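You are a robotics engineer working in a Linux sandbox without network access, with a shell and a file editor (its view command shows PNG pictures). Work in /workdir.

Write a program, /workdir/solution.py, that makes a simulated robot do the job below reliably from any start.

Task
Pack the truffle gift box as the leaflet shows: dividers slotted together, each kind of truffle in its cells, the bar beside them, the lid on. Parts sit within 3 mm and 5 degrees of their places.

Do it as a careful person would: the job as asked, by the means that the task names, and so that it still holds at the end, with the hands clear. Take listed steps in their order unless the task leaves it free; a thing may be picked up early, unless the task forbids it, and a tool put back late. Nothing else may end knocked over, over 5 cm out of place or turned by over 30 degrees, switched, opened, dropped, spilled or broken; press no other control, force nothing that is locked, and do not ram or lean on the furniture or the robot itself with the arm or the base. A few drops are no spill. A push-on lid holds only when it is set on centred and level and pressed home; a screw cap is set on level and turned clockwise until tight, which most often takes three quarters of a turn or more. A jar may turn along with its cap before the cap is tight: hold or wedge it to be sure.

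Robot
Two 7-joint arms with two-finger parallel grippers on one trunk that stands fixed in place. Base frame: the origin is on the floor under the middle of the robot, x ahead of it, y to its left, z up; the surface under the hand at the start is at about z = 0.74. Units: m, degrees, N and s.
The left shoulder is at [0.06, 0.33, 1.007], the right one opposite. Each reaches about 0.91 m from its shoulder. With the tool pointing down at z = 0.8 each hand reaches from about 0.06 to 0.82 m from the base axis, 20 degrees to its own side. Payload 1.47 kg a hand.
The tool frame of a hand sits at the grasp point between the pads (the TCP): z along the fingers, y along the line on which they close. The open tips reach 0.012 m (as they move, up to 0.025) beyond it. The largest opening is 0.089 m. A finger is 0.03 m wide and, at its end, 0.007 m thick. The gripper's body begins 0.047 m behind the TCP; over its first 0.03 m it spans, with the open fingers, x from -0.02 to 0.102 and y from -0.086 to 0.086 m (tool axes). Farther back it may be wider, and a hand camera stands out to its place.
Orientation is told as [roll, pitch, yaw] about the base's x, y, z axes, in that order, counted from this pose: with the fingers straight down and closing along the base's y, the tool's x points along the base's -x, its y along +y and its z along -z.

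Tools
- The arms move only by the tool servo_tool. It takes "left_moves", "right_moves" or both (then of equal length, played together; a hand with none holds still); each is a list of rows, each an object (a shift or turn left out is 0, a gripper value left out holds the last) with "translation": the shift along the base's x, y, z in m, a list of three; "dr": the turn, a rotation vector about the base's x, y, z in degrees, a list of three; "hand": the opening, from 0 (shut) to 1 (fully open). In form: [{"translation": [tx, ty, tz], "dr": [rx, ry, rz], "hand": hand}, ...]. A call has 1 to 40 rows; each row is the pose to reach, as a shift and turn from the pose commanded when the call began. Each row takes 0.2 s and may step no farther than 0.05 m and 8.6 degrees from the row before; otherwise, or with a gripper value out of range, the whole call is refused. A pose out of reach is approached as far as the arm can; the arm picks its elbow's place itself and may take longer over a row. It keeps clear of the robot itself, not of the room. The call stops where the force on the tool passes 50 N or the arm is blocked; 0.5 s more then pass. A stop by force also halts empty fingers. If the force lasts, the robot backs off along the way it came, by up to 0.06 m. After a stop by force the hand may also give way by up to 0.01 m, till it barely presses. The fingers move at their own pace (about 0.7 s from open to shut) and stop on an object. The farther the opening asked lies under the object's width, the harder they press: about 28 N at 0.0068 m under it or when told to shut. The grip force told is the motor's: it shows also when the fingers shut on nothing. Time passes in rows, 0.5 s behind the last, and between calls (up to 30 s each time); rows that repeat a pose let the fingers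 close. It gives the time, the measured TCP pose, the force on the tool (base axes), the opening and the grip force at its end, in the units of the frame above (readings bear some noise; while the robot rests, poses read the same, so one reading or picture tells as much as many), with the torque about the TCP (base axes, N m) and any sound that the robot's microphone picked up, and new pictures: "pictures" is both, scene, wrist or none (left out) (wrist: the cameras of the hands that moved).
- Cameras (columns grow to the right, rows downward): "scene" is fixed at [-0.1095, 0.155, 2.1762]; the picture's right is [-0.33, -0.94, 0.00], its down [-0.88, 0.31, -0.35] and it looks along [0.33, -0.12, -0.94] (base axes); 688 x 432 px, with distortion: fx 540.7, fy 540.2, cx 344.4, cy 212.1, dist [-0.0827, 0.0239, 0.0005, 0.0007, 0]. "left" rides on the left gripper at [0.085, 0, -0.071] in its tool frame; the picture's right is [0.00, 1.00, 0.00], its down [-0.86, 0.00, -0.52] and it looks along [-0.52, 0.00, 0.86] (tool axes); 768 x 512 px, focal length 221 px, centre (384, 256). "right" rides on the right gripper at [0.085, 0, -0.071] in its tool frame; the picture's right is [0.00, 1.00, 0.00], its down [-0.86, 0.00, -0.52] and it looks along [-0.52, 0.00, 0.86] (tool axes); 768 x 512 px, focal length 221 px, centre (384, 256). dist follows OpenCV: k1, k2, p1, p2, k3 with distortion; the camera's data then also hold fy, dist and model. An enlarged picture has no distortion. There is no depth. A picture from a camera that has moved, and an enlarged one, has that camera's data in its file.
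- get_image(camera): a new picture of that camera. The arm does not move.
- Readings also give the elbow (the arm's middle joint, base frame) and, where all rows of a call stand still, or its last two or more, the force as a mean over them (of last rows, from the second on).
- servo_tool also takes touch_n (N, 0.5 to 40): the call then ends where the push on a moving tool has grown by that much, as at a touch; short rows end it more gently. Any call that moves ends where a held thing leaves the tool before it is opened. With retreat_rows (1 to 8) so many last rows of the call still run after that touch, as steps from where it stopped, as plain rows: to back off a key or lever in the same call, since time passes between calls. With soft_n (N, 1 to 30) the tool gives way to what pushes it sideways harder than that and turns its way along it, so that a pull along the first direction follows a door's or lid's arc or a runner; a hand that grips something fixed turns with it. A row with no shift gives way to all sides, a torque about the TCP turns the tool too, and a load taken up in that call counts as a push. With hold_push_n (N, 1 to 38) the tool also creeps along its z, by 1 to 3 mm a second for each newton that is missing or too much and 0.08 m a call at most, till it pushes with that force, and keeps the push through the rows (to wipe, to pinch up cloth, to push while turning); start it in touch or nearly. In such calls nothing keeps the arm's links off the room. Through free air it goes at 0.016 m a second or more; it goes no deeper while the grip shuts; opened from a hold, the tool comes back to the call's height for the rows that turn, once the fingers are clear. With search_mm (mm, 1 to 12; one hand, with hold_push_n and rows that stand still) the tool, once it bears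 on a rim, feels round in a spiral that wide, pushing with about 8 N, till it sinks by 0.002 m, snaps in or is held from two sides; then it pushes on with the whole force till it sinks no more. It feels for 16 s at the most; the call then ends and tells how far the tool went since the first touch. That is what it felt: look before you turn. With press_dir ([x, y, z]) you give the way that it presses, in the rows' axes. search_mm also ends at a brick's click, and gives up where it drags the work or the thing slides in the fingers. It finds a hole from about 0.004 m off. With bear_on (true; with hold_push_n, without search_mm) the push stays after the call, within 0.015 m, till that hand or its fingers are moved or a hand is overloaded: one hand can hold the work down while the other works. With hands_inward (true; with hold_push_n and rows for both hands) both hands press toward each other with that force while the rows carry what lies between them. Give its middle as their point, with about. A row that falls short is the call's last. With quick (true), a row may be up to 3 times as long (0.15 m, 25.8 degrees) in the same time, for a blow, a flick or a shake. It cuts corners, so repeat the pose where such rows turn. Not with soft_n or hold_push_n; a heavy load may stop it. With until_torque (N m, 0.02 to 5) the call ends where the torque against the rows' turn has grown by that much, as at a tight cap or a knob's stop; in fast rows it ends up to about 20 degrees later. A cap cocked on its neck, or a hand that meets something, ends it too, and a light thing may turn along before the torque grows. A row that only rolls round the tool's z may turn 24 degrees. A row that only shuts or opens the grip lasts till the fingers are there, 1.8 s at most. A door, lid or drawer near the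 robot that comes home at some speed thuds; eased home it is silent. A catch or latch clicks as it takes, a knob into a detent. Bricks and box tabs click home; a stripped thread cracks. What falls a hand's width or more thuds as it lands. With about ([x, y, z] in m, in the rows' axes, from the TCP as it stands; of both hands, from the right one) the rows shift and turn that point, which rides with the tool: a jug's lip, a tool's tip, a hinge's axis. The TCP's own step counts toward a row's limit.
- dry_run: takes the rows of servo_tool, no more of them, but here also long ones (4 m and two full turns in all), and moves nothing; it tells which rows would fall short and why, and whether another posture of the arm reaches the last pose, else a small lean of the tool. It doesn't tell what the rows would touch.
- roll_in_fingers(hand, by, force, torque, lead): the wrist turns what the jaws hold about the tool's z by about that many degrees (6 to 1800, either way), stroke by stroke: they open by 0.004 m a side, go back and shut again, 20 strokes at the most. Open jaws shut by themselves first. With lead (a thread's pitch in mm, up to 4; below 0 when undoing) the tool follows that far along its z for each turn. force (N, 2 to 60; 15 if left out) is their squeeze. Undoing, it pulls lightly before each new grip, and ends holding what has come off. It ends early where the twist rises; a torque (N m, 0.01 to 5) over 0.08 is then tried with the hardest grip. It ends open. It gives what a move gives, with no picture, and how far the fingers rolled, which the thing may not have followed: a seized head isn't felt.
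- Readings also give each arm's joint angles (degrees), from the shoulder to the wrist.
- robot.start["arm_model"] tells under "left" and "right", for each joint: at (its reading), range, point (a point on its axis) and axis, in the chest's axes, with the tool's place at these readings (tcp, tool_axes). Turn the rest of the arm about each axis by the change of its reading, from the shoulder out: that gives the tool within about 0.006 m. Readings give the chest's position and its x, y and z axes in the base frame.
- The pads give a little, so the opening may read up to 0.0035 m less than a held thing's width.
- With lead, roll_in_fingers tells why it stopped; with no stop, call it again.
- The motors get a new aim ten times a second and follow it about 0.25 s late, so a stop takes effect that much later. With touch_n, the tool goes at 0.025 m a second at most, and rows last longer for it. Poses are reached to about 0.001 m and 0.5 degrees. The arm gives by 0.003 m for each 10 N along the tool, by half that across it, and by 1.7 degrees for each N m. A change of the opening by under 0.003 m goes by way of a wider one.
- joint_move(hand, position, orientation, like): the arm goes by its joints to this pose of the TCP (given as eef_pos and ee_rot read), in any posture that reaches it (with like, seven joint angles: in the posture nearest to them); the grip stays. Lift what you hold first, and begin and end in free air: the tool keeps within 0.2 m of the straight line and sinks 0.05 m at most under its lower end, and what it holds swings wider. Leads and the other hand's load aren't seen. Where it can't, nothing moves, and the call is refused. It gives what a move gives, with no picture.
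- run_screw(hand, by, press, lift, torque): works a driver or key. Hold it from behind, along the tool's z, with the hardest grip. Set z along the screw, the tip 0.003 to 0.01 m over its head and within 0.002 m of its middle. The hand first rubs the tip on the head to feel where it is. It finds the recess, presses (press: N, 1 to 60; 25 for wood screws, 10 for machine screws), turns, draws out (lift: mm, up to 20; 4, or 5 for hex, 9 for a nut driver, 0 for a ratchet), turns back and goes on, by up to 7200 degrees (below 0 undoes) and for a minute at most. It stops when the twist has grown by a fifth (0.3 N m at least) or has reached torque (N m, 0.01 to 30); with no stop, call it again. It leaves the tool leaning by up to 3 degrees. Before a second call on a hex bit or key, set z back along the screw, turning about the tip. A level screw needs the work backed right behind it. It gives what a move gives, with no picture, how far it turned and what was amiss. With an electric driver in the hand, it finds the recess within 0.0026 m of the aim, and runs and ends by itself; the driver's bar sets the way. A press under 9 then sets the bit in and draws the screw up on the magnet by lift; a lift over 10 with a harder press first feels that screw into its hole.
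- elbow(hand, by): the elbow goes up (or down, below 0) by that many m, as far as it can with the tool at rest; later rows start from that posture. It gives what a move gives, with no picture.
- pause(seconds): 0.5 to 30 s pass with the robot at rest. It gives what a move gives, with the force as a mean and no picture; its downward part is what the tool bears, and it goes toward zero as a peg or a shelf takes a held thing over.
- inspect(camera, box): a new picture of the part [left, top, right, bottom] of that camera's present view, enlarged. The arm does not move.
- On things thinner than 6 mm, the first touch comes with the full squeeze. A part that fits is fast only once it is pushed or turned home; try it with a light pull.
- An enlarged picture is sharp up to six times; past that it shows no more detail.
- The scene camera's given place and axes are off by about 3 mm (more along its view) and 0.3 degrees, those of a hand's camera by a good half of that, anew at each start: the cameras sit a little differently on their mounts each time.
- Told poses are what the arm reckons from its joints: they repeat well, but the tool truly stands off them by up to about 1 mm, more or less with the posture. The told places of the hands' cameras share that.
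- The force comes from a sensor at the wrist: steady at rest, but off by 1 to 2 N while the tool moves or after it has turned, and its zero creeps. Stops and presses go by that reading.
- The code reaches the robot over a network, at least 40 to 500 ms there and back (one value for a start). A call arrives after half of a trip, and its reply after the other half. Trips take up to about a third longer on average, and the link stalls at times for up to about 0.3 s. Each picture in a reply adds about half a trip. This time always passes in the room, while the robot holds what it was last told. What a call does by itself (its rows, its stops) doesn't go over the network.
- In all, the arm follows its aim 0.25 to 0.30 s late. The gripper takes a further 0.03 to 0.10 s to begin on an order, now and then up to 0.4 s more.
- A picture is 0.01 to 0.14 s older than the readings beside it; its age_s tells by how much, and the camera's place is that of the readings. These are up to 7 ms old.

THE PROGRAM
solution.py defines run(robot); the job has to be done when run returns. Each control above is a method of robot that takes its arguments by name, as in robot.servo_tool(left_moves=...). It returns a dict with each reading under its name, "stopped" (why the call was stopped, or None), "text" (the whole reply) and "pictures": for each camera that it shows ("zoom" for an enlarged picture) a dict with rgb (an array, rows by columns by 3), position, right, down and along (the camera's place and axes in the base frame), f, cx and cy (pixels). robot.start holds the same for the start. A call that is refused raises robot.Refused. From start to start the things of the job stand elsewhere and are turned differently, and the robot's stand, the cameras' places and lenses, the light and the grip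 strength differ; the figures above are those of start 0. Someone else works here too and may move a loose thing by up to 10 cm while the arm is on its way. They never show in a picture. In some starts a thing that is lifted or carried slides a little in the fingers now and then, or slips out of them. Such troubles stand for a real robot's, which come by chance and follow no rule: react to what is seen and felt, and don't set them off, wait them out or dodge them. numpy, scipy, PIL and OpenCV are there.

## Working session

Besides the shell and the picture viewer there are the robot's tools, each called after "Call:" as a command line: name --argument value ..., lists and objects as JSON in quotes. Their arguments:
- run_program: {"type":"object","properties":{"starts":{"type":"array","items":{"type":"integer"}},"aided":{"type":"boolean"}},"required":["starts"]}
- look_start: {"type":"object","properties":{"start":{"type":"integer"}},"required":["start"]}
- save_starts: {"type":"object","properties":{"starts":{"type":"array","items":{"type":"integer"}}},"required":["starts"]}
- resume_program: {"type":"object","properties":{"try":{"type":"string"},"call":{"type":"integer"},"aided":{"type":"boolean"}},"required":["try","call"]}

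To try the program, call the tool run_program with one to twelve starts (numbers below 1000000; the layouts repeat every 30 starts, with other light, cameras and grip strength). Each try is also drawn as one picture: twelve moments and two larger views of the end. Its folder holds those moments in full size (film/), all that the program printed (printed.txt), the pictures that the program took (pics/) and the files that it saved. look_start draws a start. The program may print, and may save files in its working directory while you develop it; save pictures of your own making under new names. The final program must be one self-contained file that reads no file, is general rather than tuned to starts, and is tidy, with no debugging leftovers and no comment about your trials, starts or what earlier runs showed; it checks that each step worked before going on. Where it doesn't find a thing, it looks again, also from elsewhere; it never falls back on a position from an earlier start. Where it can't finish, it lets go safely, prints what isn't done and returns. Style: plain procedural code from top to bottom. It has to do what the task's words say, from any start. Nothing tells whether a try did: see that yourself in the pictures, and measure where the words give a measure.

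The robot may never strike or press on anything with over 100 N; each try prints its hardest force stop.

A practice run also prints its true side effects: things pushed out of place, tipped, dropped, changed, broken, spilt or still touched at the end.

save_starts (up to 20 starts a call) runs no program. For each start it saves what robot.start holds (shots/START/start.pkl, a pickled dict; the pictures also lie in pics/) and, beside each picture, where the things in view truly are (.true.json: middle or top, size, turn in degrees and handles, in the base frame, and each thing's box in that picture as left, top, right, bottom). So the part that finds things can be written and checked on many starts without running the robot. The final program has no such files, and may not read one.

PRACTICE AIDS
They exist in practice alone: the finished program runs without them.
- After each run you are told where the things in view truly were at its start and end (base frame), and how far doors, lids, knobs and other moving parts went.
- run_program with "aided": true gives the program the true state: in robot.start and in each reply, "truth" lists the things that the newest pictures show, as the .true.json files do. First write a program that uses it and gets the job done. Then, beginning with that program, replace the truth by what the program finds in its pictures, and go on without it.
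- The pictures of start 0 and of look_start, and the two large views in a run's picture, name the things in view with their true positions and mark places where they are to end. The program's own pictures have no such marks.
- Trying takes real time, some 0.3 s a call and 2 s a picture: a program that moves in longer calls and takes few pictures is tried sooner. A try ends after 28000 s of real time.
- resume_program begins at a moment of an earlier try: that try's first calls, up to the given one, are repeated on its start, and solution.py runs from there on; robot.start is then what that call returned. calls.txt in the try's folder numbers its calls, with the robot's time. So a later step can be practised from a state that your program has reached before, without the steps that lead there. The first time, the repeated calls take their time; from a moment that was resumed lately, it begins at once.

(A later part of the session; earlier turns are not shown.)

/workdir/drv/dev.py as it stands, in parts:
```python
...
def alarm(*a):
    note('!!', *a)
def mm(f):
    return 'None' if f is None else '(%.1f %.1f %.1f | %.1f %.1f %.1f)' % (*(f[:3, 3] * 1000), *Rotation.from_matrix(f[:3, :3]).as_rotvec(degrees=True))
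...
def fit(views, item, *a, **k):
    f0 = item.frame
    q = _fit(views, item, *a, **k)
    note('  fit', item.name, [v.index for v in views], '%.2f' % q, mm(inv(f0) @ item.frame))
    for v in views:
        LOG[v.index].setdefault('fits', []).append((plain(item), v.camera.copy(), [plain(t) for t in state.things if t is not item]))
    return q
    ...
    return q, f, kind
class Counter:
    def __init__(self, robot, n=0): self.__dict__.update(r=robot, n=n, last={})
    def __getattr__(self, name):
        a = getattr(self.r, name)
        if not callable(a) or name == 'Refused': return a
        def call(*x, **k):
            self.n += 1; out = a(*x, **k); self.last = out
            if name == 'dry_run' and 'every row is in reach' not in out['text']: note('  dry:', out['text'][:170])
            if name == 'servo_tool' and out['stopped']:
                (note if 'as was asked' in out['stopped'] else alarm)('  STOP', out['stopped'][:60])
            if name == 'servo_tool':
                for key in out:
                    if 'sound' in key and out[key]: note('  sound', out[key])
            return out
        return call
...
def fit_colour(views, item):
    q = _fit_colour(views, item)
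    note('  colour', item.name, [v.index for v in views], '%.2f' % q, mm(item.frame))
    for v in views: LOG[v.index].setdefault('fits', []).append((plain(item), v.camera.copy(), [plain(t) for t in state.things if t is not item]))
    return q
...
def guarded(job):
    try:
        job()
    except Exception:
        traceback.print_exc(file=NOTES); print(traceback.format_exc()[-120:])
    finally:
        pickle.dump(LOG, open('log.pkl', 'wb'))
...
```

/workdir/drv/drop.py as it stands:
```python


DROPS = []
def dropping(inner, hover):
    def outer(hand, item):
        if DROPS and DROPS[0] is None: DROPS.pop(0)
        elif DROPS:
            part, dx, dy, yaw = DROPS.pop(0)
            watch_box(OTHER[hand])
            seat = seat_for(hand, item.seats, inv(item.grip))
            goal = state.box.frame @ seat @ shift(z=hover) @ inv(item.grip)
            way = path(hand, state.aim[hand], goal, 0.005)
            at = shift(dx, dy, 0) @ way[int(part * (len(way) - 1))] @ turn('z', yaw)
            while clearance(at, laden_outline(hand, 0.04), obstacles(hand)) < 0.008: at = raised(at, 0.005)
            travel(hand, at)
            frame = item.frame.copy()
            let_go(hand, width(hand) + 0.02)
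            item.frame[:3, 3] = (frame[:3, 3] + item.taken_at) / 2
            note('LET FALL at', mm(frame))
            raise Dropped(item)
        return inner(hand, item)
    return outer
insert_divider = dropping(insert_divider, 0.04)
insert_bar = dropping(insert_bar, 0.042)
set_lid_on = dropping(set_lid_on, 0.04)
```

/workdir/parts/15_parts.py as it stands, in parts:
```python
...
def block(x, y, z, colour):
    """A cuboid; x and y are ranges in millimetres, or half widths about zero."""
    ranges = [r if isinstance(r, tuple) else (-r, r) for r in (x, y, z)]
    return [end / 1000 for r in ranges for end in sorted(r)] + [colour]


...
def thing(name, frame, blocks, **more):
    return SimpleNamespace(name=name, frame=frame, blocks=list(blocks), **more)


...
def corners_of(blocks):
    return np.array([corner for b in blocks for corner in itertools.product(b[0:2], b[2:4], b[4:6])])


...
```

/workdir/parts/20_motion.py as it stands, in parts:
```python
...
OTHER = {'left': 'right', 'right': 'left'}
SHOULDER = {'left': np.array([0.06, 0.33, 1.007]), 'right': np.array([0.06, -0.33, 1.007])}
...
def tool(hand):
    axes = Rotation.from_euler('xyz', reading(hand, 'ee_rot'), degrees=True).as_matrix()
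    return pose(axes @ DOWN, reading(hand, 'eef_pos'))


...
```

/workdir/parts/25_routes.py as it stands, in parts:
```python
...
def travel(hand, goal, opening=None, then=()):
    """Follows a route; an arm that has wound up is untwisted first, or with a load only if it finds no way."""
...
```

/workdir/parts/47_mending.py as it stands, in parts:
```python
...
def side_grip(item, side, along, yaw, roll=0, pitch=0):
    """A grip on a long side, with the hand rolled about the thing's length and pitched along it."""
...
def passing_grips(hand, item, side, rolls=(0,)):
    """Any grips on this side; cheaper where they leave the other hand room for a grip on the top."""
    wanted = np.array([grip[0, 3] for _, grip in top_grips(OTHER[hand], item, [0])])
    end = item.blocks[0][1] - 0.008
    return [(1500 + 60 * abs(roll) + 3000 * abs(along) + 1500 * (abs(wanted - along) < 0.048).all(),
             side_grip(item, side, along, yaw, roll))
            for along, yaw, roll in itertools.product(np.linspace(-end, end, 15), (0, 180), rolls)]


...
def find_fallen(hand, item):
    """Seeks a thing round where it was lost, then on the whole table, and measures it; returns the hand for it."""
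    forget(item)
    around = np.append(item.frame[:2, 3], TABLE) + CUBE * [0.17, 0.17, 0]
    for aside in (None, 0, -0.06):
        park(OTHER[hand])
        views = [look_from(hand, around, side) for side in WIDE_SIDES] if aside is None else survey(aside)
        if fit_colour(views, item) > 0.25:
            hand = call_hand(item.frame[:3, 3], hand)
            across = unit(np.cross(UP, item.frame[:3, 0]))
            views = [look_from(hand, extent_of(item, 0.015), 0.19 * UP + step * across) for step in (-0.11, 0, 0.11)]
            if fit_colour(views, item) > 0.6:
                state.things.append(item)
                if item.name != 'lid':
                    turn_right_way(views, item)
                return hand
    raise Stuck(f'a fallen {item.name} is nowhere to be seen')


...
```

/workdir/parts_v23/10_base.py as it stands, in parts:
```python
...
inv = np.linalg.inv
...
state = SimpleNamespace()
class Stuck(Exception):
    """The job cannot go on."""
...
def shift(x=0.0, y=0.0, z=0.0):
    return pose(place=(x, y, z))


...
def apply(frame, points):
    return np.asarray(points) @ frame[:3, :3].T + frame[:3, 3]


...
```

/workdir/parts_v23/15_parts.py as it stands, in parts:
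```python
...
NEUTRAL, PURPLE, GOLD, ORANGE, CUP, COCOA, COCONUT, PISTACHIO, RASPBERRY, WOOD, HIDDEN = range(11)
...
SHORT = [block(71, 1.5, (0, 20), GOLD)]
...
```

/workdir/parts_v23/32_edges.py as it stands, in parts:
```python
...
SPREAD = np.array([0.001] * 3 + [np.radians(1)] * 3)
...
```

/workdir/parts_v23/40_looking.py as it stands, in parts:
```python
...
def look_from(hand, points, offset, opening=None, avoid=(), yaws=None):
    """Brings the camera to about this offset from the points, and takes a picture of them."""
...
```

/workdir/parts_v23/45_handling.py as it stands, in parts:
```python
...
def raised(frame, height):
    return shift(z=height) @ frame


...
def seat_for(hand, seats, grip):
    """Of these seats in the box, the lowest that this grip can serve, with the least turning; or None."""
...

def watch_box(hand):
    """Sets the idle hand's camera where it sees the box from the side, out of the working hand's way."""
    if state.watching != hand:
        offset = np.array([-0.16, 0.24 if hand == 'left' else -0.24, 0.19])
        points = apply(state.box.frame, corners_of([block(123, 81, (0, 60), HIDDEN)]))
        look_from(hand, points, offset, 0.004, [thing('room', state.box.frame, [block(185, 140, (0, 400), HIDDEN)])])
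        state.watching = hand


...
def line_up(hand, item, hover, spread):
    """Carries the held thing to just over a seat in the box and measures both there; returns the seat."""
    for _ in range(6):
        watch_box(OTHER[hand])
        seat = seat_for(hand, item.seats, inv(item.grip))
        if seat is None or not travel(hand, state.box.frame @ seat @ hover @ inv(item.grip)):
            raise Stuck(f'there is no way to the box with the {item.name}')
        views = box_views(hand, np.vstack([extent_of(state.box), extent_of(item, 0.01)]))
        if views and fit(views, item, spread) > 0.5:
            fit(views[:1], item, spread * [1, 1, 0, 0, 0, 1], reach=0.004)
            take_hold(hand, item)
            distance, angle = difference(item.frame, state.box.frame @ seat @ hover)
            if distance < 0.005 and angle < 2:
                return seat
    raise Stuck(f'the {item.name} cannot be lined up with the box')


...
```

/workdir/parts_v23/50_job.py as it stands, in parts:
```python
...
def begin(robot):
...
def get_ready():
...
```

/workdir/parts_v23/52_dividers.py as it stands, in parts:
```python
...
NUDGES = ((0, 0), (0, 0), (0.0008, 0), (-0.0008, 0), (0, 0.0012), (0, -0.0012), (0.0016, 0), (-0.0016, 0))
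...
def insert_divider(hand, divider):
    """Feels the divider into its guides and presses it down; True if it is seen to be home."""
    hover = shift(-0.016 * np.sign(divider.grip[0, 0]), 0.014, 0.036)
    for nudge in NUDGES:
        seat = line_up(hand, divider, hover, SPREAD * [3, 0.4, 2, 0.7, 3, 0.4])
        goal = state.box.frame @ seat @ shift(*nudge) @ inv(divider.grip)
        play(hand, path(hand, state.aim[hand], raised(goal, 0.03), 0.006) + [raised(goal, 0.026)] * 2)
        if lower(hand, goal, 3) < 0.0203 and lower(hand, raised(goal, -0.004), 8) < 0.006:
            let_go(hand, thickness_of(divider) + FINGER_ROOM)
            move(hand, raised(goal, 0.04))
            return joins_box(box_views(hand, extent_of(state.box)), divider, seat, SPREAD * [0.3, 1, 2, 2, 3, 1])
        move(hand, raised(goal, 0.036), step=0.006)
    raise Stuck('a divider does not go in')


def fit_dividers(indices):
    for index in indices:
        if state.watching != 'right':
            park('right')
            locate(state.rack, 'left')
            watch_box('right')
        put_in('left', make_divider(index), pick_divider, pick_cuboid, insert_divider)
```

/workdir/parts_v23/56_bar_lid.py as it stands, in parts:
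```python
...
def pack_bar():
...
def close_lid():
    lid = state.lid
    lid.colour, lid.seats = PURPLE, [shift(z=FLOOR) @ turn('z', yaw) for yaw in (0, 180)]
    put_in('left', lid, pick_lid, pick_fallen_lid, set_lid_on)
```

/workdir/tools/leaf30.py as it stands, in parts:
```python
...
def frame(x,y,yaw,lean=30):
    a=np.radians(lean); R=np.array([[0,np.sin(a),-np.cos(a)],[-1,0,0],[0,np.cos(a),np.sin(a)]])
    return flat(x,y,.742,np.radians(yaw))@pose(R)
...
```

```bash
cd /workdir && python3 - <<'E'
def sub(f,a,b):
    s=open(f).read(); assert s.count(a)==1,(f,a,s.count(a)); open(f,'w').write(s.replace(a,b))
f='parts/47_mending.py'
sub(f,"            if fit_colour(views, item) > 0.6:\n","            if fit_colour(views, item) > 0.6 and fit(views, item, SPREAD * [3, 3, 3, 8, 4, 4], reach=0.006) > 0.55:\n")
sub(f,"for step in (-0.11, 0, 0.11)]","for step in (0, -0.11, 0.11)]")
sub(f,'''    end = item.blocks[0][1] - 0.008
    return [(1500 + 60 * abs(roll) + 3000 * abs(along) + 1500 * (abs(wanted - along) < 0.048).all(),
             side_grip(item, side, along, yaw, roll))
            for along, yaw, roll in itertools.product(np.linspace(-end, end, 15), (0, 180), rolls)]''','''    end = item.blocks[0][1]
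    return [(1500 + 60 * abs(roll) + 3000 * abs(along) + 1500 * (abs(wanted - along) < 0.048).all()
             + 1500 * (abs(along) > end - 0.005), side_grip(item, side, along, yaw, roll))
            for along, yaw, roll in itertools.product(np.linspace(-end - 0.002, end + 0.002, 17), (0, 180), rolls)]''')
f='parts/45_handling.py'
sub(f,'''def watch_box(hand):
    """Sets the idle hand's camera where it sees the box from the side, out of the working hand's way."""
    if state.watching != hand:
        offset = np.array([-0.16, 0.24 if hand == 'left' else -0.24, 0.19])
        points = apply(state.box.frame, corners_of([block(123, 81, (0, 60), HIDDEN)]))
        look_from(hand, points, offset, 0.004, [thing('room', state.box.frame, [block(185, 140, (0, 400), HIDDEN)])])
        state.watching = hand
''','''def watch_box(hand, farther=0):
    """Sets the idle hand's camera where it sees the box from the side, out of the working hand's way."""
    if state.watching != hand or farther:
        offset = np.array([-0.16, (0.25 + farther) * np.sign(SHOULDER[hand][1]), 0.19])
        points = apply(state.box.frame, corners_of([block(123, 81, (0, 60), HIDDEN)]))
        room = thing('room', shift(*state.box.frame[:3, 3]), [block(185, 185 + 1000 * farther, (0, 400), HIDDEN)])
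        look_from(hand, points, offset, 0.004, [room])
        state.watching = hand
''')
sub(f,'''    for _ in range(6):
        watch_box(OTHER[hand])
        seat = seat_for(hand, item.seats, inv(item.grip))
        if seat is None or not travel(hand, state.box.frame @ seat @ hover @ inv(item.grip)):
            raise Stuck(f'there is no way to the box with the {item.name}')
''','''    for _ in range(6):
        for farther in (0, 0.06, 0.14):
            watch_box(OTHER[hand], farther)
            seat, grip = seat_for(hand, item.seats, inv(item.grip)), inv(item.grip)
            if seat is not None and travel(hand, state.box.frame @ seat @ hover @ grip,
                                           then=[raised(state.box.frame @ seat @ grip, z) for z in (0.03, 0)]):
                break
        else:
            raise Stuck(f'there is no way to the box with the {item.name}')
''')
f='parts/52_dividers.py'
sub(f,'''    hover = shift(-0.016 * np.sign(divider.grip[0, 0]), 0.014, 0.036)
    for nudge in NUDGES:
        seat = line_up(hand, divider, hover, SPREAD * [3, 0.4, 2, 0.7, 3, 0.4])
''','''    for tries, nudge in enumerate(NUDGES):
        for height in (0.06, 0.036) if tries else (0.036,):
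            hover = shift(-0.016 * np.sign(divider.grip[0, 0]), 0.014, height)
            seat = line_up(hand, divider, hover, SPREAD * [3, 0.4, 2, 0.7, 3, 0.4])
''')
sub('drv/dev.py',"class Counter:","""_servo = servo
def servo(hand, poses, *a, **k):
    ok = _servo(hand, poses, *a, **k)
    if not ok and not state.reply['stopped']: alarm('  SHORT', hand, mm(inv(poses[-1]) @ tool(hand)), [l for l in state.reply['text'].split(chr(10)) if not l.startswith(('left_', 'right_', 'time', 'chest'))][:2])
    return ok
class Counter:""")
E
cat > drv/e11.py <<'E'
def job(robot):
    begin(Counter(robot))
    get_ready()
    chance = np.random.default_rng(int(1e4 * robot.start['left_eef_pos'][0]))
    def draw(): return (chance.choice([chance.uniform(0, 1), chance.uniform(0.7, 1), 1]), *chance.uniform(-0.012, 0.012, 2), chance.uniform(-8, 8))
    fit_dividers(range(6))
    DROPS[:] = [draw(), draw()]
    pack_bar()
    DROPS[:] = [draw(), draw()]
    close_lid()
    print('all in')
def run(robot): guarded(lambda: job(robot))
E
sed -i "s/            frame = item.frame.copy()/            frame = item.frame.copy()\n            if item.name == 'divider' and TOPPLE: move(hand, state.aim[hand] @ turn('x', TOPPLE))/; s/^DROPS = \[\]/DROPS, TOPPLE = [], 12/" drv/drop.py
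./build.sh dev drop e11
```

```text
1981 solution.py
```

Call:
run_program --starts '[6,9,12,25]' --aided true

```text
start 6: the program ran to its end; ended at 750 s after 496 calls; force stops 0; side effects: none; picture: runs/030_start6/film.png
truly, at the start (base frame, m): gift box middle [0.484, -0.005, 0.753], turned -91.0 degrees; short card divider middle [0.563, 0.398, 0.755], turned -97.0 degrees; short card divider middle [0.595, 0.394, 0.755], turned -97.0 degrees; short card divider middle [0.628, 0.39, 0.755], turned -97.0 degrees; short card divider middle [0.661, 0.386, 0.755], turned -97.0 degrees; long card divider middle [0.694, 0.381, 0.755], turned -97.0 degrees; long card divider middle [0.726, 0.377, 0.755], turned -97.0 degrees; cocoa truffle middle [0.391, -0.189, 0.762], turned -90.0 degrees; cocoa truffle middle [0.469, -0.167, 0.762], turned 168.0 degrees; cocoa truffle middle [0.519, -0.189, 0.762], turned -90.0 degrees; coconut truffle middle [0.34, -0.232, 0.756], turned -75.0 degrees; coconut truffle middle [0.444, -0.229, 0.762], turned -156.0 degrees; coconut truffle middle [0.567, -0.262, 0.759], turned 128.0 degrees; pistachio truffle middle [0.326, -0.364, 0.756], turned 73.0 degrees; pistachio truffle middle [0.444, -0.298, 0.762], turned -46.0 degrees; pistachio truffle middle [0.581, -0.327, 0.756], turned -133.0 degrees
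truly, at the end (base frame, m): gift box middle [0.49, 0.026, 0.753], turned -90.0 degrees; short card divider middle [0.491, 0.093, 0.755], turned 179.0 degrees; short card divider middle [0.49, 0.044, 0.755], turned 180.0 degrees; short card divider middle [0.49, -0.005, 0.755], turned 180.0 degrees; short card divider middle [0.489, -0.054, 0.755], turned 180.0 degrees; long card divider middle [0.515, 0.038, 0.755], turned -91.0 degrees; long card divider middle [0.466, 0.038, 0.755], turned -91.0 degrees; cocoa truffle middle [0.391, -0.189, 0.762], turned -90.0 degrees; cocoa truffle middle [0.466, -0.174, 0.762], turned 172.0 degrees; cocoa truffle middle [0.519, -0.189, 0.762], turned -90.0 degrees; coconut truffle middle [0.34, -0.232, 0.756], turned -75.0 degrees; coconut truffle middle [0.444, -0.229, 0.762], turned -156.0 degrees; coconut truffle middle [0.567, -0.262, 0.759], turned 128.0 degrees; pistachio truffle middle [0.326, -0.364, 0.756], turned 73.0 degrees; pistachio truffle middle [0.444, -0.298, 0.762], turned -46.0 degrees; pistachio truffle middle [0.581, -0.327, 0.756], turned -133.0 degrees
The bar slipped out of the fingers.
The bar slipped out of the fingers.
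len
    raise Stuck(f'a fallen {item.name} is nowhere to be seen')
<run_path>.Stuck: a fallen bar is nowhere to be seen

start 9: the program ran to its end; ended at 690 s after 483 calls; force stops 0; side effects: none; picture: runs/030_start9/film.png
truly, at the start (base frame, m): gift box middle [0.517, 0.026, 0.753], turned -95.0 degrees; short card divider middle [0.598, 0.389, 0.755], turned -95.0 degrees; short card divider middle [0.631, 0.386, 0.755], turned -95.0 degrees; short card divider middle [0.664, 0.383, 0.755], turned -95.0 degrees; short card divider middle [0.697, 0.381, 0.755], turned -95.0 degrees; long card divider middle [0.729, 0.377, 0.755], turned -95.0 degrees; long card divider middle [0.762, 0.374, 0.755], turned -95.0 degrees; cocoa truffle middle [0.407, -0.142, 0.759], turned 32.0 degrees; cocoa truffle middle [0.544, -0.173, 0.762], turned -121.0 degrees; cocoa truffle middle [0.61, -0.171, 0.762], turned 53.0 degrees; coconut truffle middle [0.452, -0.242, 0.762], turned -93.0 degrees; coconut truffle middle [0.51, -0.256, 0.762], turned -176.0 degrees; coconut truffle middle [0.595, -0.248, 0.762], turned 70.0 degrees; pistachio truffle middle [0.431, -0.304, 0.762], turned -20.0 degrees; pistachio truffle middle [0.512, -0.309, 0.762], turned -93.0 degrees; pistachio truffle middle [0.576, -0.313, 0.762], turned -93.0 degrees
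truly, at the end (base frame, m): gift box middle [0.523, 0.057, 0.753], turned -96.0 degrees; short card divider middle [0.53, 0.122, 0.755], turned 174.0 degrees; short card divider middle [0.525, 0.074, 0.755], turned 174.0 degrees; short card divider middle [0.52, 0.025, 0.755], turned 174.0 degrees; short card divider middle [0.515, -0.024, 0.755], turned 174.0 degrees; long card divider middle [0.549, 0.066, 0.755], turned -96.0 degrees; long card divider middle [0.5, 0.071, 0.755], turned -96.0 degrees; cocoa truffle middle [0.407, -0.142, 0.759], turned 33.0 degrees; cocoa truffle middle [0.544, -0.173, 0.762], turned -121.0 degrees; cocoa truffle middle [0.61, -0.171, 0.762], turned 53.0 degrees; coconut truffle middle [0.452, -0.242, 0.762], turned -93.0 degrees; coconut truffle middle [0.51, -0.256, 0.762], turned -176.0 degrees; coconut truffle middle [0.595, -0.248, 0.762], turned 70.0 degrees; pistachio truffle middle [0.431, -0.304, 0.762], turned -20.0 degrees; pistachio truffle middle [0.512, -0.309, 0.762], turned -93.0 degrees; pistachio truffle middle [0.576, -0.313, 0.762], turned -93.0 degrees
The divider slipped out of the fingers.
The bar slipped out of the fingers.
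The bar slipped out of the fingers.
raise Stuck(f'the {item.name} cannot be brought to its place')
<run_path>.Stuck: the bar cannot be brought to its place

start 12: the program ran to its end; ended at 712 s after 453 calls; force stops 0; side effects: none; picture: runs/030_start12/film.png
truly, at the start (base frame, m): gift box middle [0.511, 0.044, 0.753], turned -86.0 degrees; short card divider middle [0.644, 0.353, 0.755], turned -90.0 degrees; short card divider middle [0.677, 0.353, 0.755], turned -90.0 degrees; short card divider middle [0.71, 0.353, 0.755], turned -90.0 degrees; short card divider middle [0.743, 0.352, 0.755], turned -90.0 degrees; long card divider middle [0.776, 0.352, 0.755], turned -90.0 degrees; long card divider middle [0.809, 0.351, 0.755], turned -90.0 degrees; cocoa truffle middle [0.419, -0.121, 0.756], turned -14.0 degrees; cocoa truffle middle [0.495, -0.207, 0.762], turned 90.0 degrees; cocoa truffle middle [0.601, -0.156, 0.762], turned -34.0 degrees; coconut truffle middle [0.416, -0.263, 0.762], turned 3.0 degrees; coconut truffle middle [0.505, -0.253, 0.762], turned -90.0 degrees; coconut truffle middle [0.569, -0.253, 0.762], turned -90.0 degrees; pistachio truffle middle [0.381, -0.346, 0.756], turned 75.0 degrees; pistachio truffle middle [0.505, -0.317, 0.762], turned -90.0 degrees; pistachio truffle middle [0.585, -0.342, 0.762], turned -28.0 degrees
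truly, at the end (base frame, m): gift box middle [0.513, 0.043, 0.753], turned -84.0 degrees; short card divider middle [0.506, 0.109, 0.755], turned -174.0 degrees; short card divider middle [0.511, 0.06, 0.755], turned -174.0 degrees; short card divider middle [0.516, 0.012, 0.755], turned -174.0 degrees; short card divider middle [0.521, -0.037, 0.755], turned -174.0 degrees; long card divider middle [0.536, 0.057, 0.755], turned -84.0 degrees; long card divider middle [0.487, 0.052, 0.755], turned -84.0 degrees; cocoa truffle middle [0.419, -0.121, 0.756], turned -14.0 degrees; cocoa truffle middle [0.495, -0.207, 0.762], turned 90.0 degrees; cocoa truffle middle [0.601, -0.156, 0.762], turned -34.0 degrees; coconut truffle middle [0.416, -0.263, 0.762], turned 3.0 degrees; coconut truffle middle [0.505, -0.253, 0.762], turned -90.0 degrees; coconut truffle middle [0.569, -0.253, 0.762], turned -90.0 degrees; pistachio truffle middle [0.381, -0.346, 0.756], turned 75.0 degrees; pistachio truffle middle [0.505, -0.317, 0.762], turned -90.0 degrees; pistachio truffle middle [0.585, -0.342, 0.762], turned -28.0 degrees
The bar slipped out of the fingers.
The bar slipped out of the fingers.
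The lid slipped out of the fingers.
len
    raise Stuck(f'a fallen {item.name} is nowhere to be seen')
<run_path>.Stuck: a fallen lid is nowhere to be seen

start 25: the program ran to its end; ended at 757 s after 443 calls; force stops 0; side effects: none; picture: runs/030_start25/film.png
truly, at the start (base frame, m): gift box middle [0.422, 0.025, 0.753], turned 104.0 degrees; short card divider middle [0.491, 0.376, 0.755], turned -99.0 degrees; short card divider middle [0.523, 0.371, 0.755], turned -99.0 degrees; short card divider middle [0.556, 0.366, 0.755], turned -99.0 degrees; short card divider middle [0.589, 0.36, 0.755], turned -99.0 degrees; long card divider middle [0.621, 0.354, 0.755], turned -99.0 degrees; long card divider middle [0.654, 0.349, 0.755], turned -99.0 degrees; cocoa truffle middle [0.275, -0.12, 0.756], turned 138.0 degrees; cocoa truffle middle [0.371, -0.18, 0.762], turned -113.0 degrees; cocoa truffle middle [0.469, -0.189, 0.762], turned -90.0 degrees; coconut truffle middle [0.283, -0.228, 0.756], turned 93.0 degrees; coconut truffle middle [0.368, -0.251, 0.762], turned -66.0 degrees; coconut truffle middle [0.517, -0.249, 0.759], turned 140.0 degrees; pistachio truffle middle [0.277, -0.313, 0.756], turned -100.0 degrees; pistachio truffle middle [0.405, -0.317, 0.762], turned -90.0 degrees; pistachio truffle middle [0.455, -0.269, 0.762], turned -162.0 degrees
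truly, at the end (base frame, m): gift box middle [0.425, 0.022, 0.753], turned 103.0 degrees; short card divider middle [0.44, -0.043, 0.755], turned -167.0 degrees; short card divider middle [0.429, 0.005, 0.755], turned -167.0 degrees; short card divider middle [0.418, 0.053, 0.755], turned -167.0 degrees; short card divider middle [0.406, 0.1, 0.755], turned -167.0 degrees; long card divider middle [0.404, 0.004, 0.755], turned 103.0 degrees; long card divider middle [0.452, 0.016, 0.755], turned 103.0 degrees; cocoa truffle middle [0.275, -0.12, 0.756], turned 138.0 degrees; cocoa truffle middle [0.371, -0.18, 0.762], turned -113.0 degrees; cocoa truffle middle [0.469, -0.189, 0.762], turned -90.0 degrees; coconut truffle middle [0.283, -0.228, 0.756], turned 93.0 degrees; coconut truffle middle [0.368, -0.251, 0.762], turned -66.0 degrees; coconut truffle middle [0.517, -0.249, 0.759], turned 140.0 degrees; pistachio truffle middle [0.277, -0.313, 0.756], turned -100.0 degrees; pistachio truffle middle [0.405, -0.317, 0.762], turned -90.0 degrees; pistachio truffle middle [0.455, -0.269, 0.762], turned -162.0 degrees
The divider slipped out of the fingers.
The bar slipped out of the fingers.
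The bar slipped out of the fingers.
len
    raise Stuck(f'a fallen {item.name} is nowhere to be seen')
<run_path>.Stuck: a fallen bar is nowhere to be seen
```

```bash
cd /workdir && cat > tools/brief.sh <<'E'
#!/bin/bash
# usage: brief.sh RUN from_call [to_call]   (short form of the notes)
awk -v a=$2 -v b=${3:-99999} '$1>=a && $1<=b' runs/$1/notes.txt | grep -v "set_fingers\|STOP stopped in row.*changed\|take_posture -> True\|search" | awk '{ $2=""; print }' | sed 's/F \[.*//; s/<function.*//' | cut -c1-${W:-125}
E
chmod +x tools/brief.sh; for s in 6 9 12 25; do grep -n "pack_bar\|close_lid" runs/030_start$s/notes.txt; done; tools/brief.sh 030_start6 165 420 | head -90
```

```text
133: 184  279.4 > pack_bar
252:    pack_bar()
256:  File "solution.py", line 1732, in pack_bar
142: 202  304.2 > pack_bar
268:    pack_bar()
272:  File "solution.py", line 1732, in pack_bar
126: 174  269.9 > pack_bar
170: 264  390.5 > close_lid
219:    close_lid()
223:  File "solution.py", line 1783, in close_lid
150: 267  474.8 > pack_bar
216:    pack_bar()
220:  File "solution.py", line 1732, in pack_bar
166  fit box [46, 47] 0.83 (0.3 0.1 0.2 | 0.1 -0.0 -0.0)
166  fit divider [46, 47] 0.94 (0.1 -0.9 -0.3 | -0.9 -0.1 -0.2)
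166  is_home -> True
166  > put_in left divider 
168  approach -> (-26.5 82.5 39.8 | 0.0 180.0 0.0)
169  fit rack [48] 0.88 (-0.1 -0.9 -0.1 | 0.0 -0.0 0.1)
171  lower -> 0.0004 
172  grasp -> True
173  > insert_divider left divider
177  fit box [49, 50] 0.84 (-0.0 -0.2 0.1 | 0.0 -0.1 -0.0)
177  fit divider [49, 50] 0.91 (-0.3 -0.2 0.7 | 0.1 0.1 0.2)
177  fit divider [49] 1.00 (0.1 -0.0 0.0 | 0.0 0.0 -0.0)
179  lower -> 0.0002 
180  lower -> 0.0037 
184  fit box [51, 52] 0.83 (0.2 -0.0 -0.2 | -0.1 -0.0 -0.0)
184  fit divider [51, 52] 0.93 (0.0 0.1 -0.0 | 0.3 0.0 -0.0)
184  is_home -> True
184  > pack_bar
184  > put_in right bar 
186  > locate bar right
192  fit bar [53, 54] 0.96 (1.3 -0.8 -2.5 | -0.5 -0.0 -2.3)
194  approach -> (0.0 0.0 44.8 | 0.0 180.0 0.0)
195  fit bar [55] 0.94 (1.2 1.3 1.5 | 0.5 0.1 0.0)
197  lower -> 0.0001 
198  grasp -> True
205  LET FALL at (533.8 -140.4 782.9 | -0.6 0.7 162.4)
205  !! DROPPED bar (606.4 -208.2 761.0 | -0.6 0.7 162.4)
205  !! > find_fallen right bar j [-41, 46, 73, 114, -52, 62, 74]
216  colour bar [57, 58] 1.40 (535.7 -132.3 767.4 | 145.7 -0.4 -1.0)
225  colour bar [59, 60, 61] 2.29 (534.7 -141.6 743.9 | 5.5 7.4 177.9)
225  fit bar [59, 60, 61] 0.34 (2.9 -1.2 3.8 | -8.0 -4.5 -0.4)
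225  > survey 0
244  colour bar [62, 63, 64, 65, 66] 2.11 (537.3 -132.7 746.1 | 2.4 -51.2 171.4)
253  colour bar [67, 68, 69] 2.03 (534.0 -128.8 755.5 | 7.3 -98.8 144.3)
253  fit bar [67, 68, 69] 0.59 (0.4 2.8 -0.3 | -4.7 0.4 -0.0)
253  right way [0.6704 0.5095 0.513 0.6688] (533.3 -129.5 752.8 | 6.4 -104.3 139.8)
253  > pick_cuboid right bar
255  approach -> (31.0 -27.2 15.7 | 0.0 133.8 120.4)
257  lower -> 0.0000 
258  !! SHORT right (1.3 -1.5 -10.5 | 0.2 0.9 0.3) ["right joints allow a turn about the tool's z of: [180.0, -240.0]", 'hear
260  !! SHORT right (-1.9 0.9 10.6 | 0.1 -0.6 0.0) ["right joints allow a turn about the tool's z of: [150.0, -240.0]"]
260  grasp -> False
260  !! > find_fallen right bar j [21, 24, 6, 111, -10, 57, 34]
266  colour bar [70, 71] 0.90 (553.2 -118.7 774.4 | 1.5 -175.8 -10.2)
275  colour bar [72, 73, 74] 1.58 (535.3 -114.6 750.0 | 1.2 -24.6 178.2)
275  fit bar [72, 73, 74] 0.59 (0.9 1.1 -3.2 | 0.2 -3.1 -0.6)
275  right way [1.2578 0.5787 0.5768 1.2591] (534.3 -114.7 746.6 | 15.5 4.0 -0.3)
275  > pick_cuboid right bar
277  approach -> (0.0 0.0 44.8 | 180.0 -0.0 0.0)
279  lower -> 0.0008 
280  grasp -> True
287  LET FALL at (478.0 -118.4 787.4 | -0.2 0.2 6.6)
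287  !! DROPPED bar (506.2 -116.6 767.0 | -0.2 0.2 6.6)
287  !! > find_fallen right bar j [30, 11, -3, 127, 1, 42, 20]
295  colour bar [76, 77] 1.57 (484.3 -139.8 742.8 | -5.0 -0.1 -171.9)
304  colour bar [78, 79, 80] 2.07 (484.1 -136.9 742.8 | -3.3 21.4 -170.2)
304  fit bar [78, 79, 80] 0.53 (0.6 -3.0 0.1 | -9.2 -0.1 0.2)
304  > survey 0
326  colour bar [81, 82, 83, 84, 85] 2.27 (485.1 -142.2 741.4 | -0.1 -13.1 -171.5)
335  colour bar [86, 87, 88] 2.06 (484.0 -136.6 743.0 | -3.6 22.5 -170.1)
335  fit bar [86, 87, 88] 0.63 (0.2 -3.3 0.1 | -10.3 -0.0 0.2)
335  right way [0.3111 0.3326 0.3335 0.3116] (485.7 -144.9 768.3 | -154.3 -11.5 4.4)
335  > pick_cuboid right bar
337  approach -> (-54.2 -0.0 -17.8 | -0.0 0.0 0.0)
339  lower -> -0.0000 
342  grasp -> False
342  !! > find_fallen right bar j [4, 5, 8, 141, 40, 41, -28]
348  colour bar [89, 90] 1.27 (479.4 -133.0 740.6 | -0.6 -7.1 -175.9)
357  colour bar [91, 92, 93] 2.28 (483.4 -127.1 741.8 | -0.7 24.0 -175.7)
357  fit bar [91, 92, 93] 0.61 (-0.1 -0.0 -0.5 | -4.0 -0.1 0.1)
357  right way [0.35 0.335 0.3337 0.3481] (483.5 -127.0 741.3 | -1.0 30.1 -174.7)
357  > pick_cuboid right bar
359  approach -> (-30.0 0.0 44.8 | 0.0 180.0 0.0)
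361  lower -> 0.0001 
364  grasp -> False
364  !! > find_fallen right bar j [-25, 20, 41, 128, 12, 34, 2]
370  colour bar [94, 95] 0.84 (480.2 -110.1 746.3 | -2.5 73.7 -160.4)
385  colour bar [96, 97, 98] 1.45 (482.0 -111.2 769.5 | -5.4 165.7 -68.4)
385  fit bar [96, 97, 98] 0.55 (-0.2 -5.4 -2.3 | -10.3 -0.6 0.3)
385  right way [0.3639 0.4525 0.4543 0.3655] (483.4 -128.6 752.7 | -34.5 -1.1 3.5)
385  > pick_cuboid right bar
387  approach -> (0.0 -4.4 44.3 | -168.0 0.0 0.0)
389  lower -> 0.0059 
391  grasp -> False
391  !! > find_fallen right bar j [-4, 31, 47, 110, -43, 70, 60]
397  colour bar [99, 100] 0.85 (479.5 -120.9 775.6 | 8.2 -170.1 19.5)
412  colour bar [101, 102, 103] 1.42 (480.5 -115.0 770.0 | -4.4 171.1 -49.6)
412  fit bar [101, 102, 103] 0.59 (0.1 7.6 1.8 | 21.0 0.7 -0.8)
412  right way [0.4026 0.5399 0.5369 0.4045] (481.4 -131.2 748.3 | 2.2 -79.5 -158.1)
412  > pick_cuboid right bar
```

```bash
cd /workdir && ls && wc -l parts/* && cat build.sh && cat parts/10_base.py parts/15_parts.py
```

```text
__pycache__
build.sh
drv
parts
parts_v21
parts_v23
pics
runs
shots
solution.py
start0
tools
view
   79 parts/10_base.py
  129 parts/15_parts.py
  139 parts/20_motion.py
  106 parts/25_routes.py
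  148 parts/30_vision.py
  103 parts/32_edges.py
   92 parts/34_truffles.py
   59 parts/36_fallen.py
  114 parts/40_looking.py
  167 parts/45_handling.py
  155 parts/47_mending.py
   77 parts/50_job.py
   60 parts/52_dividers.py
  272 parts/54_truffles.py
   83 parts/56_bar_lid.py
   34 parts/60_run.py
 1817 total
#!/bin/bash
# usage: build.sh [driver ...]
cd /workdir; cat parts/*.py > solution.py
for d in "$@"; do cat drv/$d.py >> solution.py; done
python3 -m py_compile solution.py && wc -l solution.py
import itertools
from types import SimpleNamespace

import cv2
import numpy as np
from scipy.spatial.transform import Rotation

inv = np.linalg.inv
norm = np.linalg.norm
state = SimpleNamespace()


class Stuck(Exception):
    """The job cannot go on."""


class Dropped(Exception):
    """A held thing has left the fingers, somewhere on the way from where it was taken."""


# ---------------------------------------------------------------- poses

DOWN = np.diag([-1.0, 1.0, -1.0])
UP = np.array([0.0, 0.0, 1.0])


def pose(axes=np.eye(3), place=(0, 0, 0)):
    result = np.eye(4)
    result[:3, :3] = axes
    result[:3, 3] = place
    return result


def shift(x=0.0, y=0.0, z=0.0):
    return pose(place=(x, y, z))


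def turn(axis, degrees):
    return pose(Rotation.from_euler(axis, degrees, degrees=True).as_matrix())


def twist(step):
    return pose(Rotation.from_rotvec(step[3:]).as_matrix(), step[:3])


def apply(frame, points):
    return np.asarray(points) @ frame[:3, :3].T + frame[:3, 3]


def unit(vector):
    return vector / (norm(vector, axis=-1, keepdims=True) + 1e-12)


def wrap(degrees, period=360):
    return (degrees + period / 2) % period - period / 2


def heading(vector):
    return np.degrees(np.arctan2(vector[1], vector[0]))


def tilt_of(axis):
    return np.degrees(np.arccos(np.clip(axis[..., 2], -1, 1)))


def lean_to(axis):
    """The shortest turn that takes the vertical to this axis, as a rotation vector."""
    return unit(np.cross(UP, axis)) * np.radians(tilt_of(axis))[..., None]


def difference(a, b):
    """Distance in metres and angle in degrees between two poses."""
    angle = Rotation.from_matrix(a[:3, :3].T @ b[:3, :3]).magnitude()
    return norm(a[:3, 3] - b[:3, 3]), np.degrees(angle)


def tool_at(place, yaw, pitch=0.0):
    """A tool pose with the fingers down; a positive pitch raises the camera's side."""
    return shift(*place) @ turn('z', yaw) @ turn('y', pitch) @ pose(DOWN)


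# ---------------------------------------------------------------- the parts

TABLE = 0.74
NEUTRAL, PURPLE, GOLD, ORANGE, CUP, COCOA, COCONUT, PISTACHIO, RASPBERRY, WOOD, PRINT, HIDDEN = range(12)
KINDS = {COCOA: 'cocoa', COCONUT: 'coconut', PISTACHIO: 'pistachio', RASPBERRY: 'raspberry'}

# Each colour as log(red/green), log(blue/green) and log brightness against white, then their spreads.
COLOURS = np.array([[0.00, 0.01, -0.30, 0.025, 0.026, 0.70],
                    [0.37, 0.28, -0.90, 0.090, 0.070, 0.50],
                    [0.19, -0.40, -0.70, 0.070, 0.090, 0.50],
                    [0.55, -0.66, -0.55, 0.090, 0.170, 0.50],
                    [0.19, -0.07, -1.50, 0.065, 0.050, 0.35],
                    [0.33, -0.16, -1.10, 0.040, 0.045, 0.35],
                    [0.03, -0.04, -0.20, 0.016, 0.019, 0.45],
                    [-0.14, -0.60, -0.70, 0.060, 0.130, 0.45],
                    [0.68, 0.22, -0.65, 0.090, 0.070, 0.45],
                    [0.23, -0.34, -0.75, 0.030, 0.060, 0.40],
                    [0.00, 0.01, -0.30, 0.025, 0.026, 0.70]], np.float32)
GOLD_HUE = 28
SHADE = np.float32([0.04, -0.075, 0])  # how white things warm as their log brightness falls by one

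# The box's frame lies on the table under its middle, with x toward the orange strip.
FLOOR = 0.005
WALL_TOP = 0.027
DIVIDER_HEIGHT = 0.020
SHORT_PLACES = [-0.0665, -0.0175, 0.0315, 0.0805]
LONG_PLACES = [0.0245, -0.0245]
LONG_MIDDLE = -0.0125
BAR_PLACE = 0.1025
COLUMNS = [-0.091, -0.042, 0.007, 0.056]
ROWS = [0.049, 0.0, -0.049]
PATTERN = [[COCOA, COCONUT, PISTACHIO, RASPBERRY],
           [RASPBERRY, COCOA, COCONUT, PISTACHIO],
           [PISTACHIO, RASPBERRY, COCOA, COCONUT]]

# A truffle's frame lies in the middle of its ball, with z from the cup to the top.
BALL = 0.016
CUP_RIM = (0.0167, -0.0035)
CUP_FOOT = (0.013, -0.017)


def block(x, y, z, colour):
    """A cuboid; x and y are ranges in millimetres, or half widths about zero."""
    ranges = [r if isinstance(r, tuple) else (-r, r) for r in (x, y, z)]
    return [end / 1000 for r in ranges for end in sorted(r)] + [colour]


def ring(inner, outer, z, colour, corners=True):
    """Four cuboids round a rectangle."""
    span = outer if corners else inner
    return ([block(span[0], (s * inner[1], s * outer[1]), z, colour) for s in (-1, 1)]
            + [block((s * inner[0], s * outer[0]), span[1], z, colour) for s in (-1, 1)])


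BOX = ([block(122.75, 80.9, (0.5, 5), PURPLE), block((93, 112), 60, (4, 5.2), ORANGE)]
       + ring((114, 72), (117, 75), (5, 25.4), GOLD, corners=False)
       + ring((114, 72), (115.2, 73.2), (25.4, 27), GOLD, corners=False)
       + [block((1000 * x - 7, 1000 * x + 7), (66 * s, 72 * s), (5, 24), HIDDEN)
          for x in SHORT_PLACES for s in (-1, 1)])
LID = (ring((118.2, 76.25), (121.2, 79.25), (0, 37), PURPLE)
       + ring((105.9, 65.9), (121.2, 79.25), (37, 38.5), PURPLE)
       + [block(6, 79.6, (38.3, 38.8), GOLD), block(18, 18, (38.5, 57), HIDDEN)]
       + [block(7, (79 * s, 80 * s), (0, 38), HIDDEN) for s in (-1, 1)])
SHORT = [block(71, 1.5, (0, 20), GOLD)]
LONG = [block(100.5, 1.5, (0, 20), GOLD)]
BAR = [block(60, 9.5, (0, 27), ORANGE)]
RACK_PITCH = 0.033
RACK = [block(60, 95, (0, 5), WOOD)] + [block((45 * s, 55 * s), (y - 6, y + 6), (5, 15), WOOD)
                                        for s in (-1, 1) for y in 1000 * RACK_PITCH * np.arange(-2.5, 3)]
LEAFLET = [block((0, 150), 212, (0, 303), PRINT)]
LEAFLET_LEAN = 30
WALL = [block((0, 200), 1500, (0, 1000), HIDDEN)]
WALL_BEHIND_LEAFLET = 0.203
TABLE_DEPTH = 0.49
TRUFFLE = [block(16.5, 16.5, (-17, 15), HIDDEN)]


def thing(name, frame, blocks, **more):
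    return SimpleNamespace(name=name, frame=frame, blocks=list(blocks), **more)


def named(name):
    return [item for item in state.things if item.name == name]


def forget(item):
    state.things = [other for other in state.things if other is not item]


def corners_of(blocks):
    return np.array([corner for b in blocks for corner in itertools.product(b[0:2], b[2:4], b[4:6])])


def moved_blocks(frame, blocks):
    """The cuboids of a part that sits squarely at this frame in another."""
    result = []
    for b in blocks:
        corners = apply(frame, corners_of([b]))
        middle, half = corners.mean(0), np.round(abs(frame[:3, :3])) @ np.subtract(b[1:6:2], b[0:6:2]) / 2
        result.append(list(np.column_stack([middle - half, middle + half]).ravel()) + [b[6]])
    return result


def rack_slot(index):
    return shift(0, (index - 2.5) * RACK_PITCH, FLOOR)


def racked(indices):
    return [b for i in indices for b in moved_blocks(rack_slot(i), SHORT if i < 4 else LONG)]


def tip_depth(opening):
    """How far the finger tips reach beyond the tool's point."""
    return 0.0249 - 2.5 * (opening - 0.017) ** 2


def gripper_blocks(opening):
    tip, half = 1000 * tip_depth(opening), 500 * opening
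    blocks = [block((-24, 30), 52, (-100, -47), HIDDEN), block(45, 50, (-280, -100), HIDDEN),
              block((-56, -30), 18, (-121, -79), HIDDEN), block((71, 108), 17, (-98, -62), HIDDEN),
              block((30, 80), 8, (-125, -85), HIDDEN)]
    for s in (-1, 1):
        blocks += [block(16, (s * half, s * (half + 6.6)), (tip - 9, tip), HIDDEN),
                   block(16, (s * half, s * (half + 13.5)), (tip - 42, tip - 9), HIDDEN),
                   block(14, (s * half, s * (half + 28)), (-47, tip - 42), HIDDEN),
                   block(8, (s * half, s * (53 + 0.76 * half)), (-62, tip - 58), HIDDEN)]
    return blocks
```

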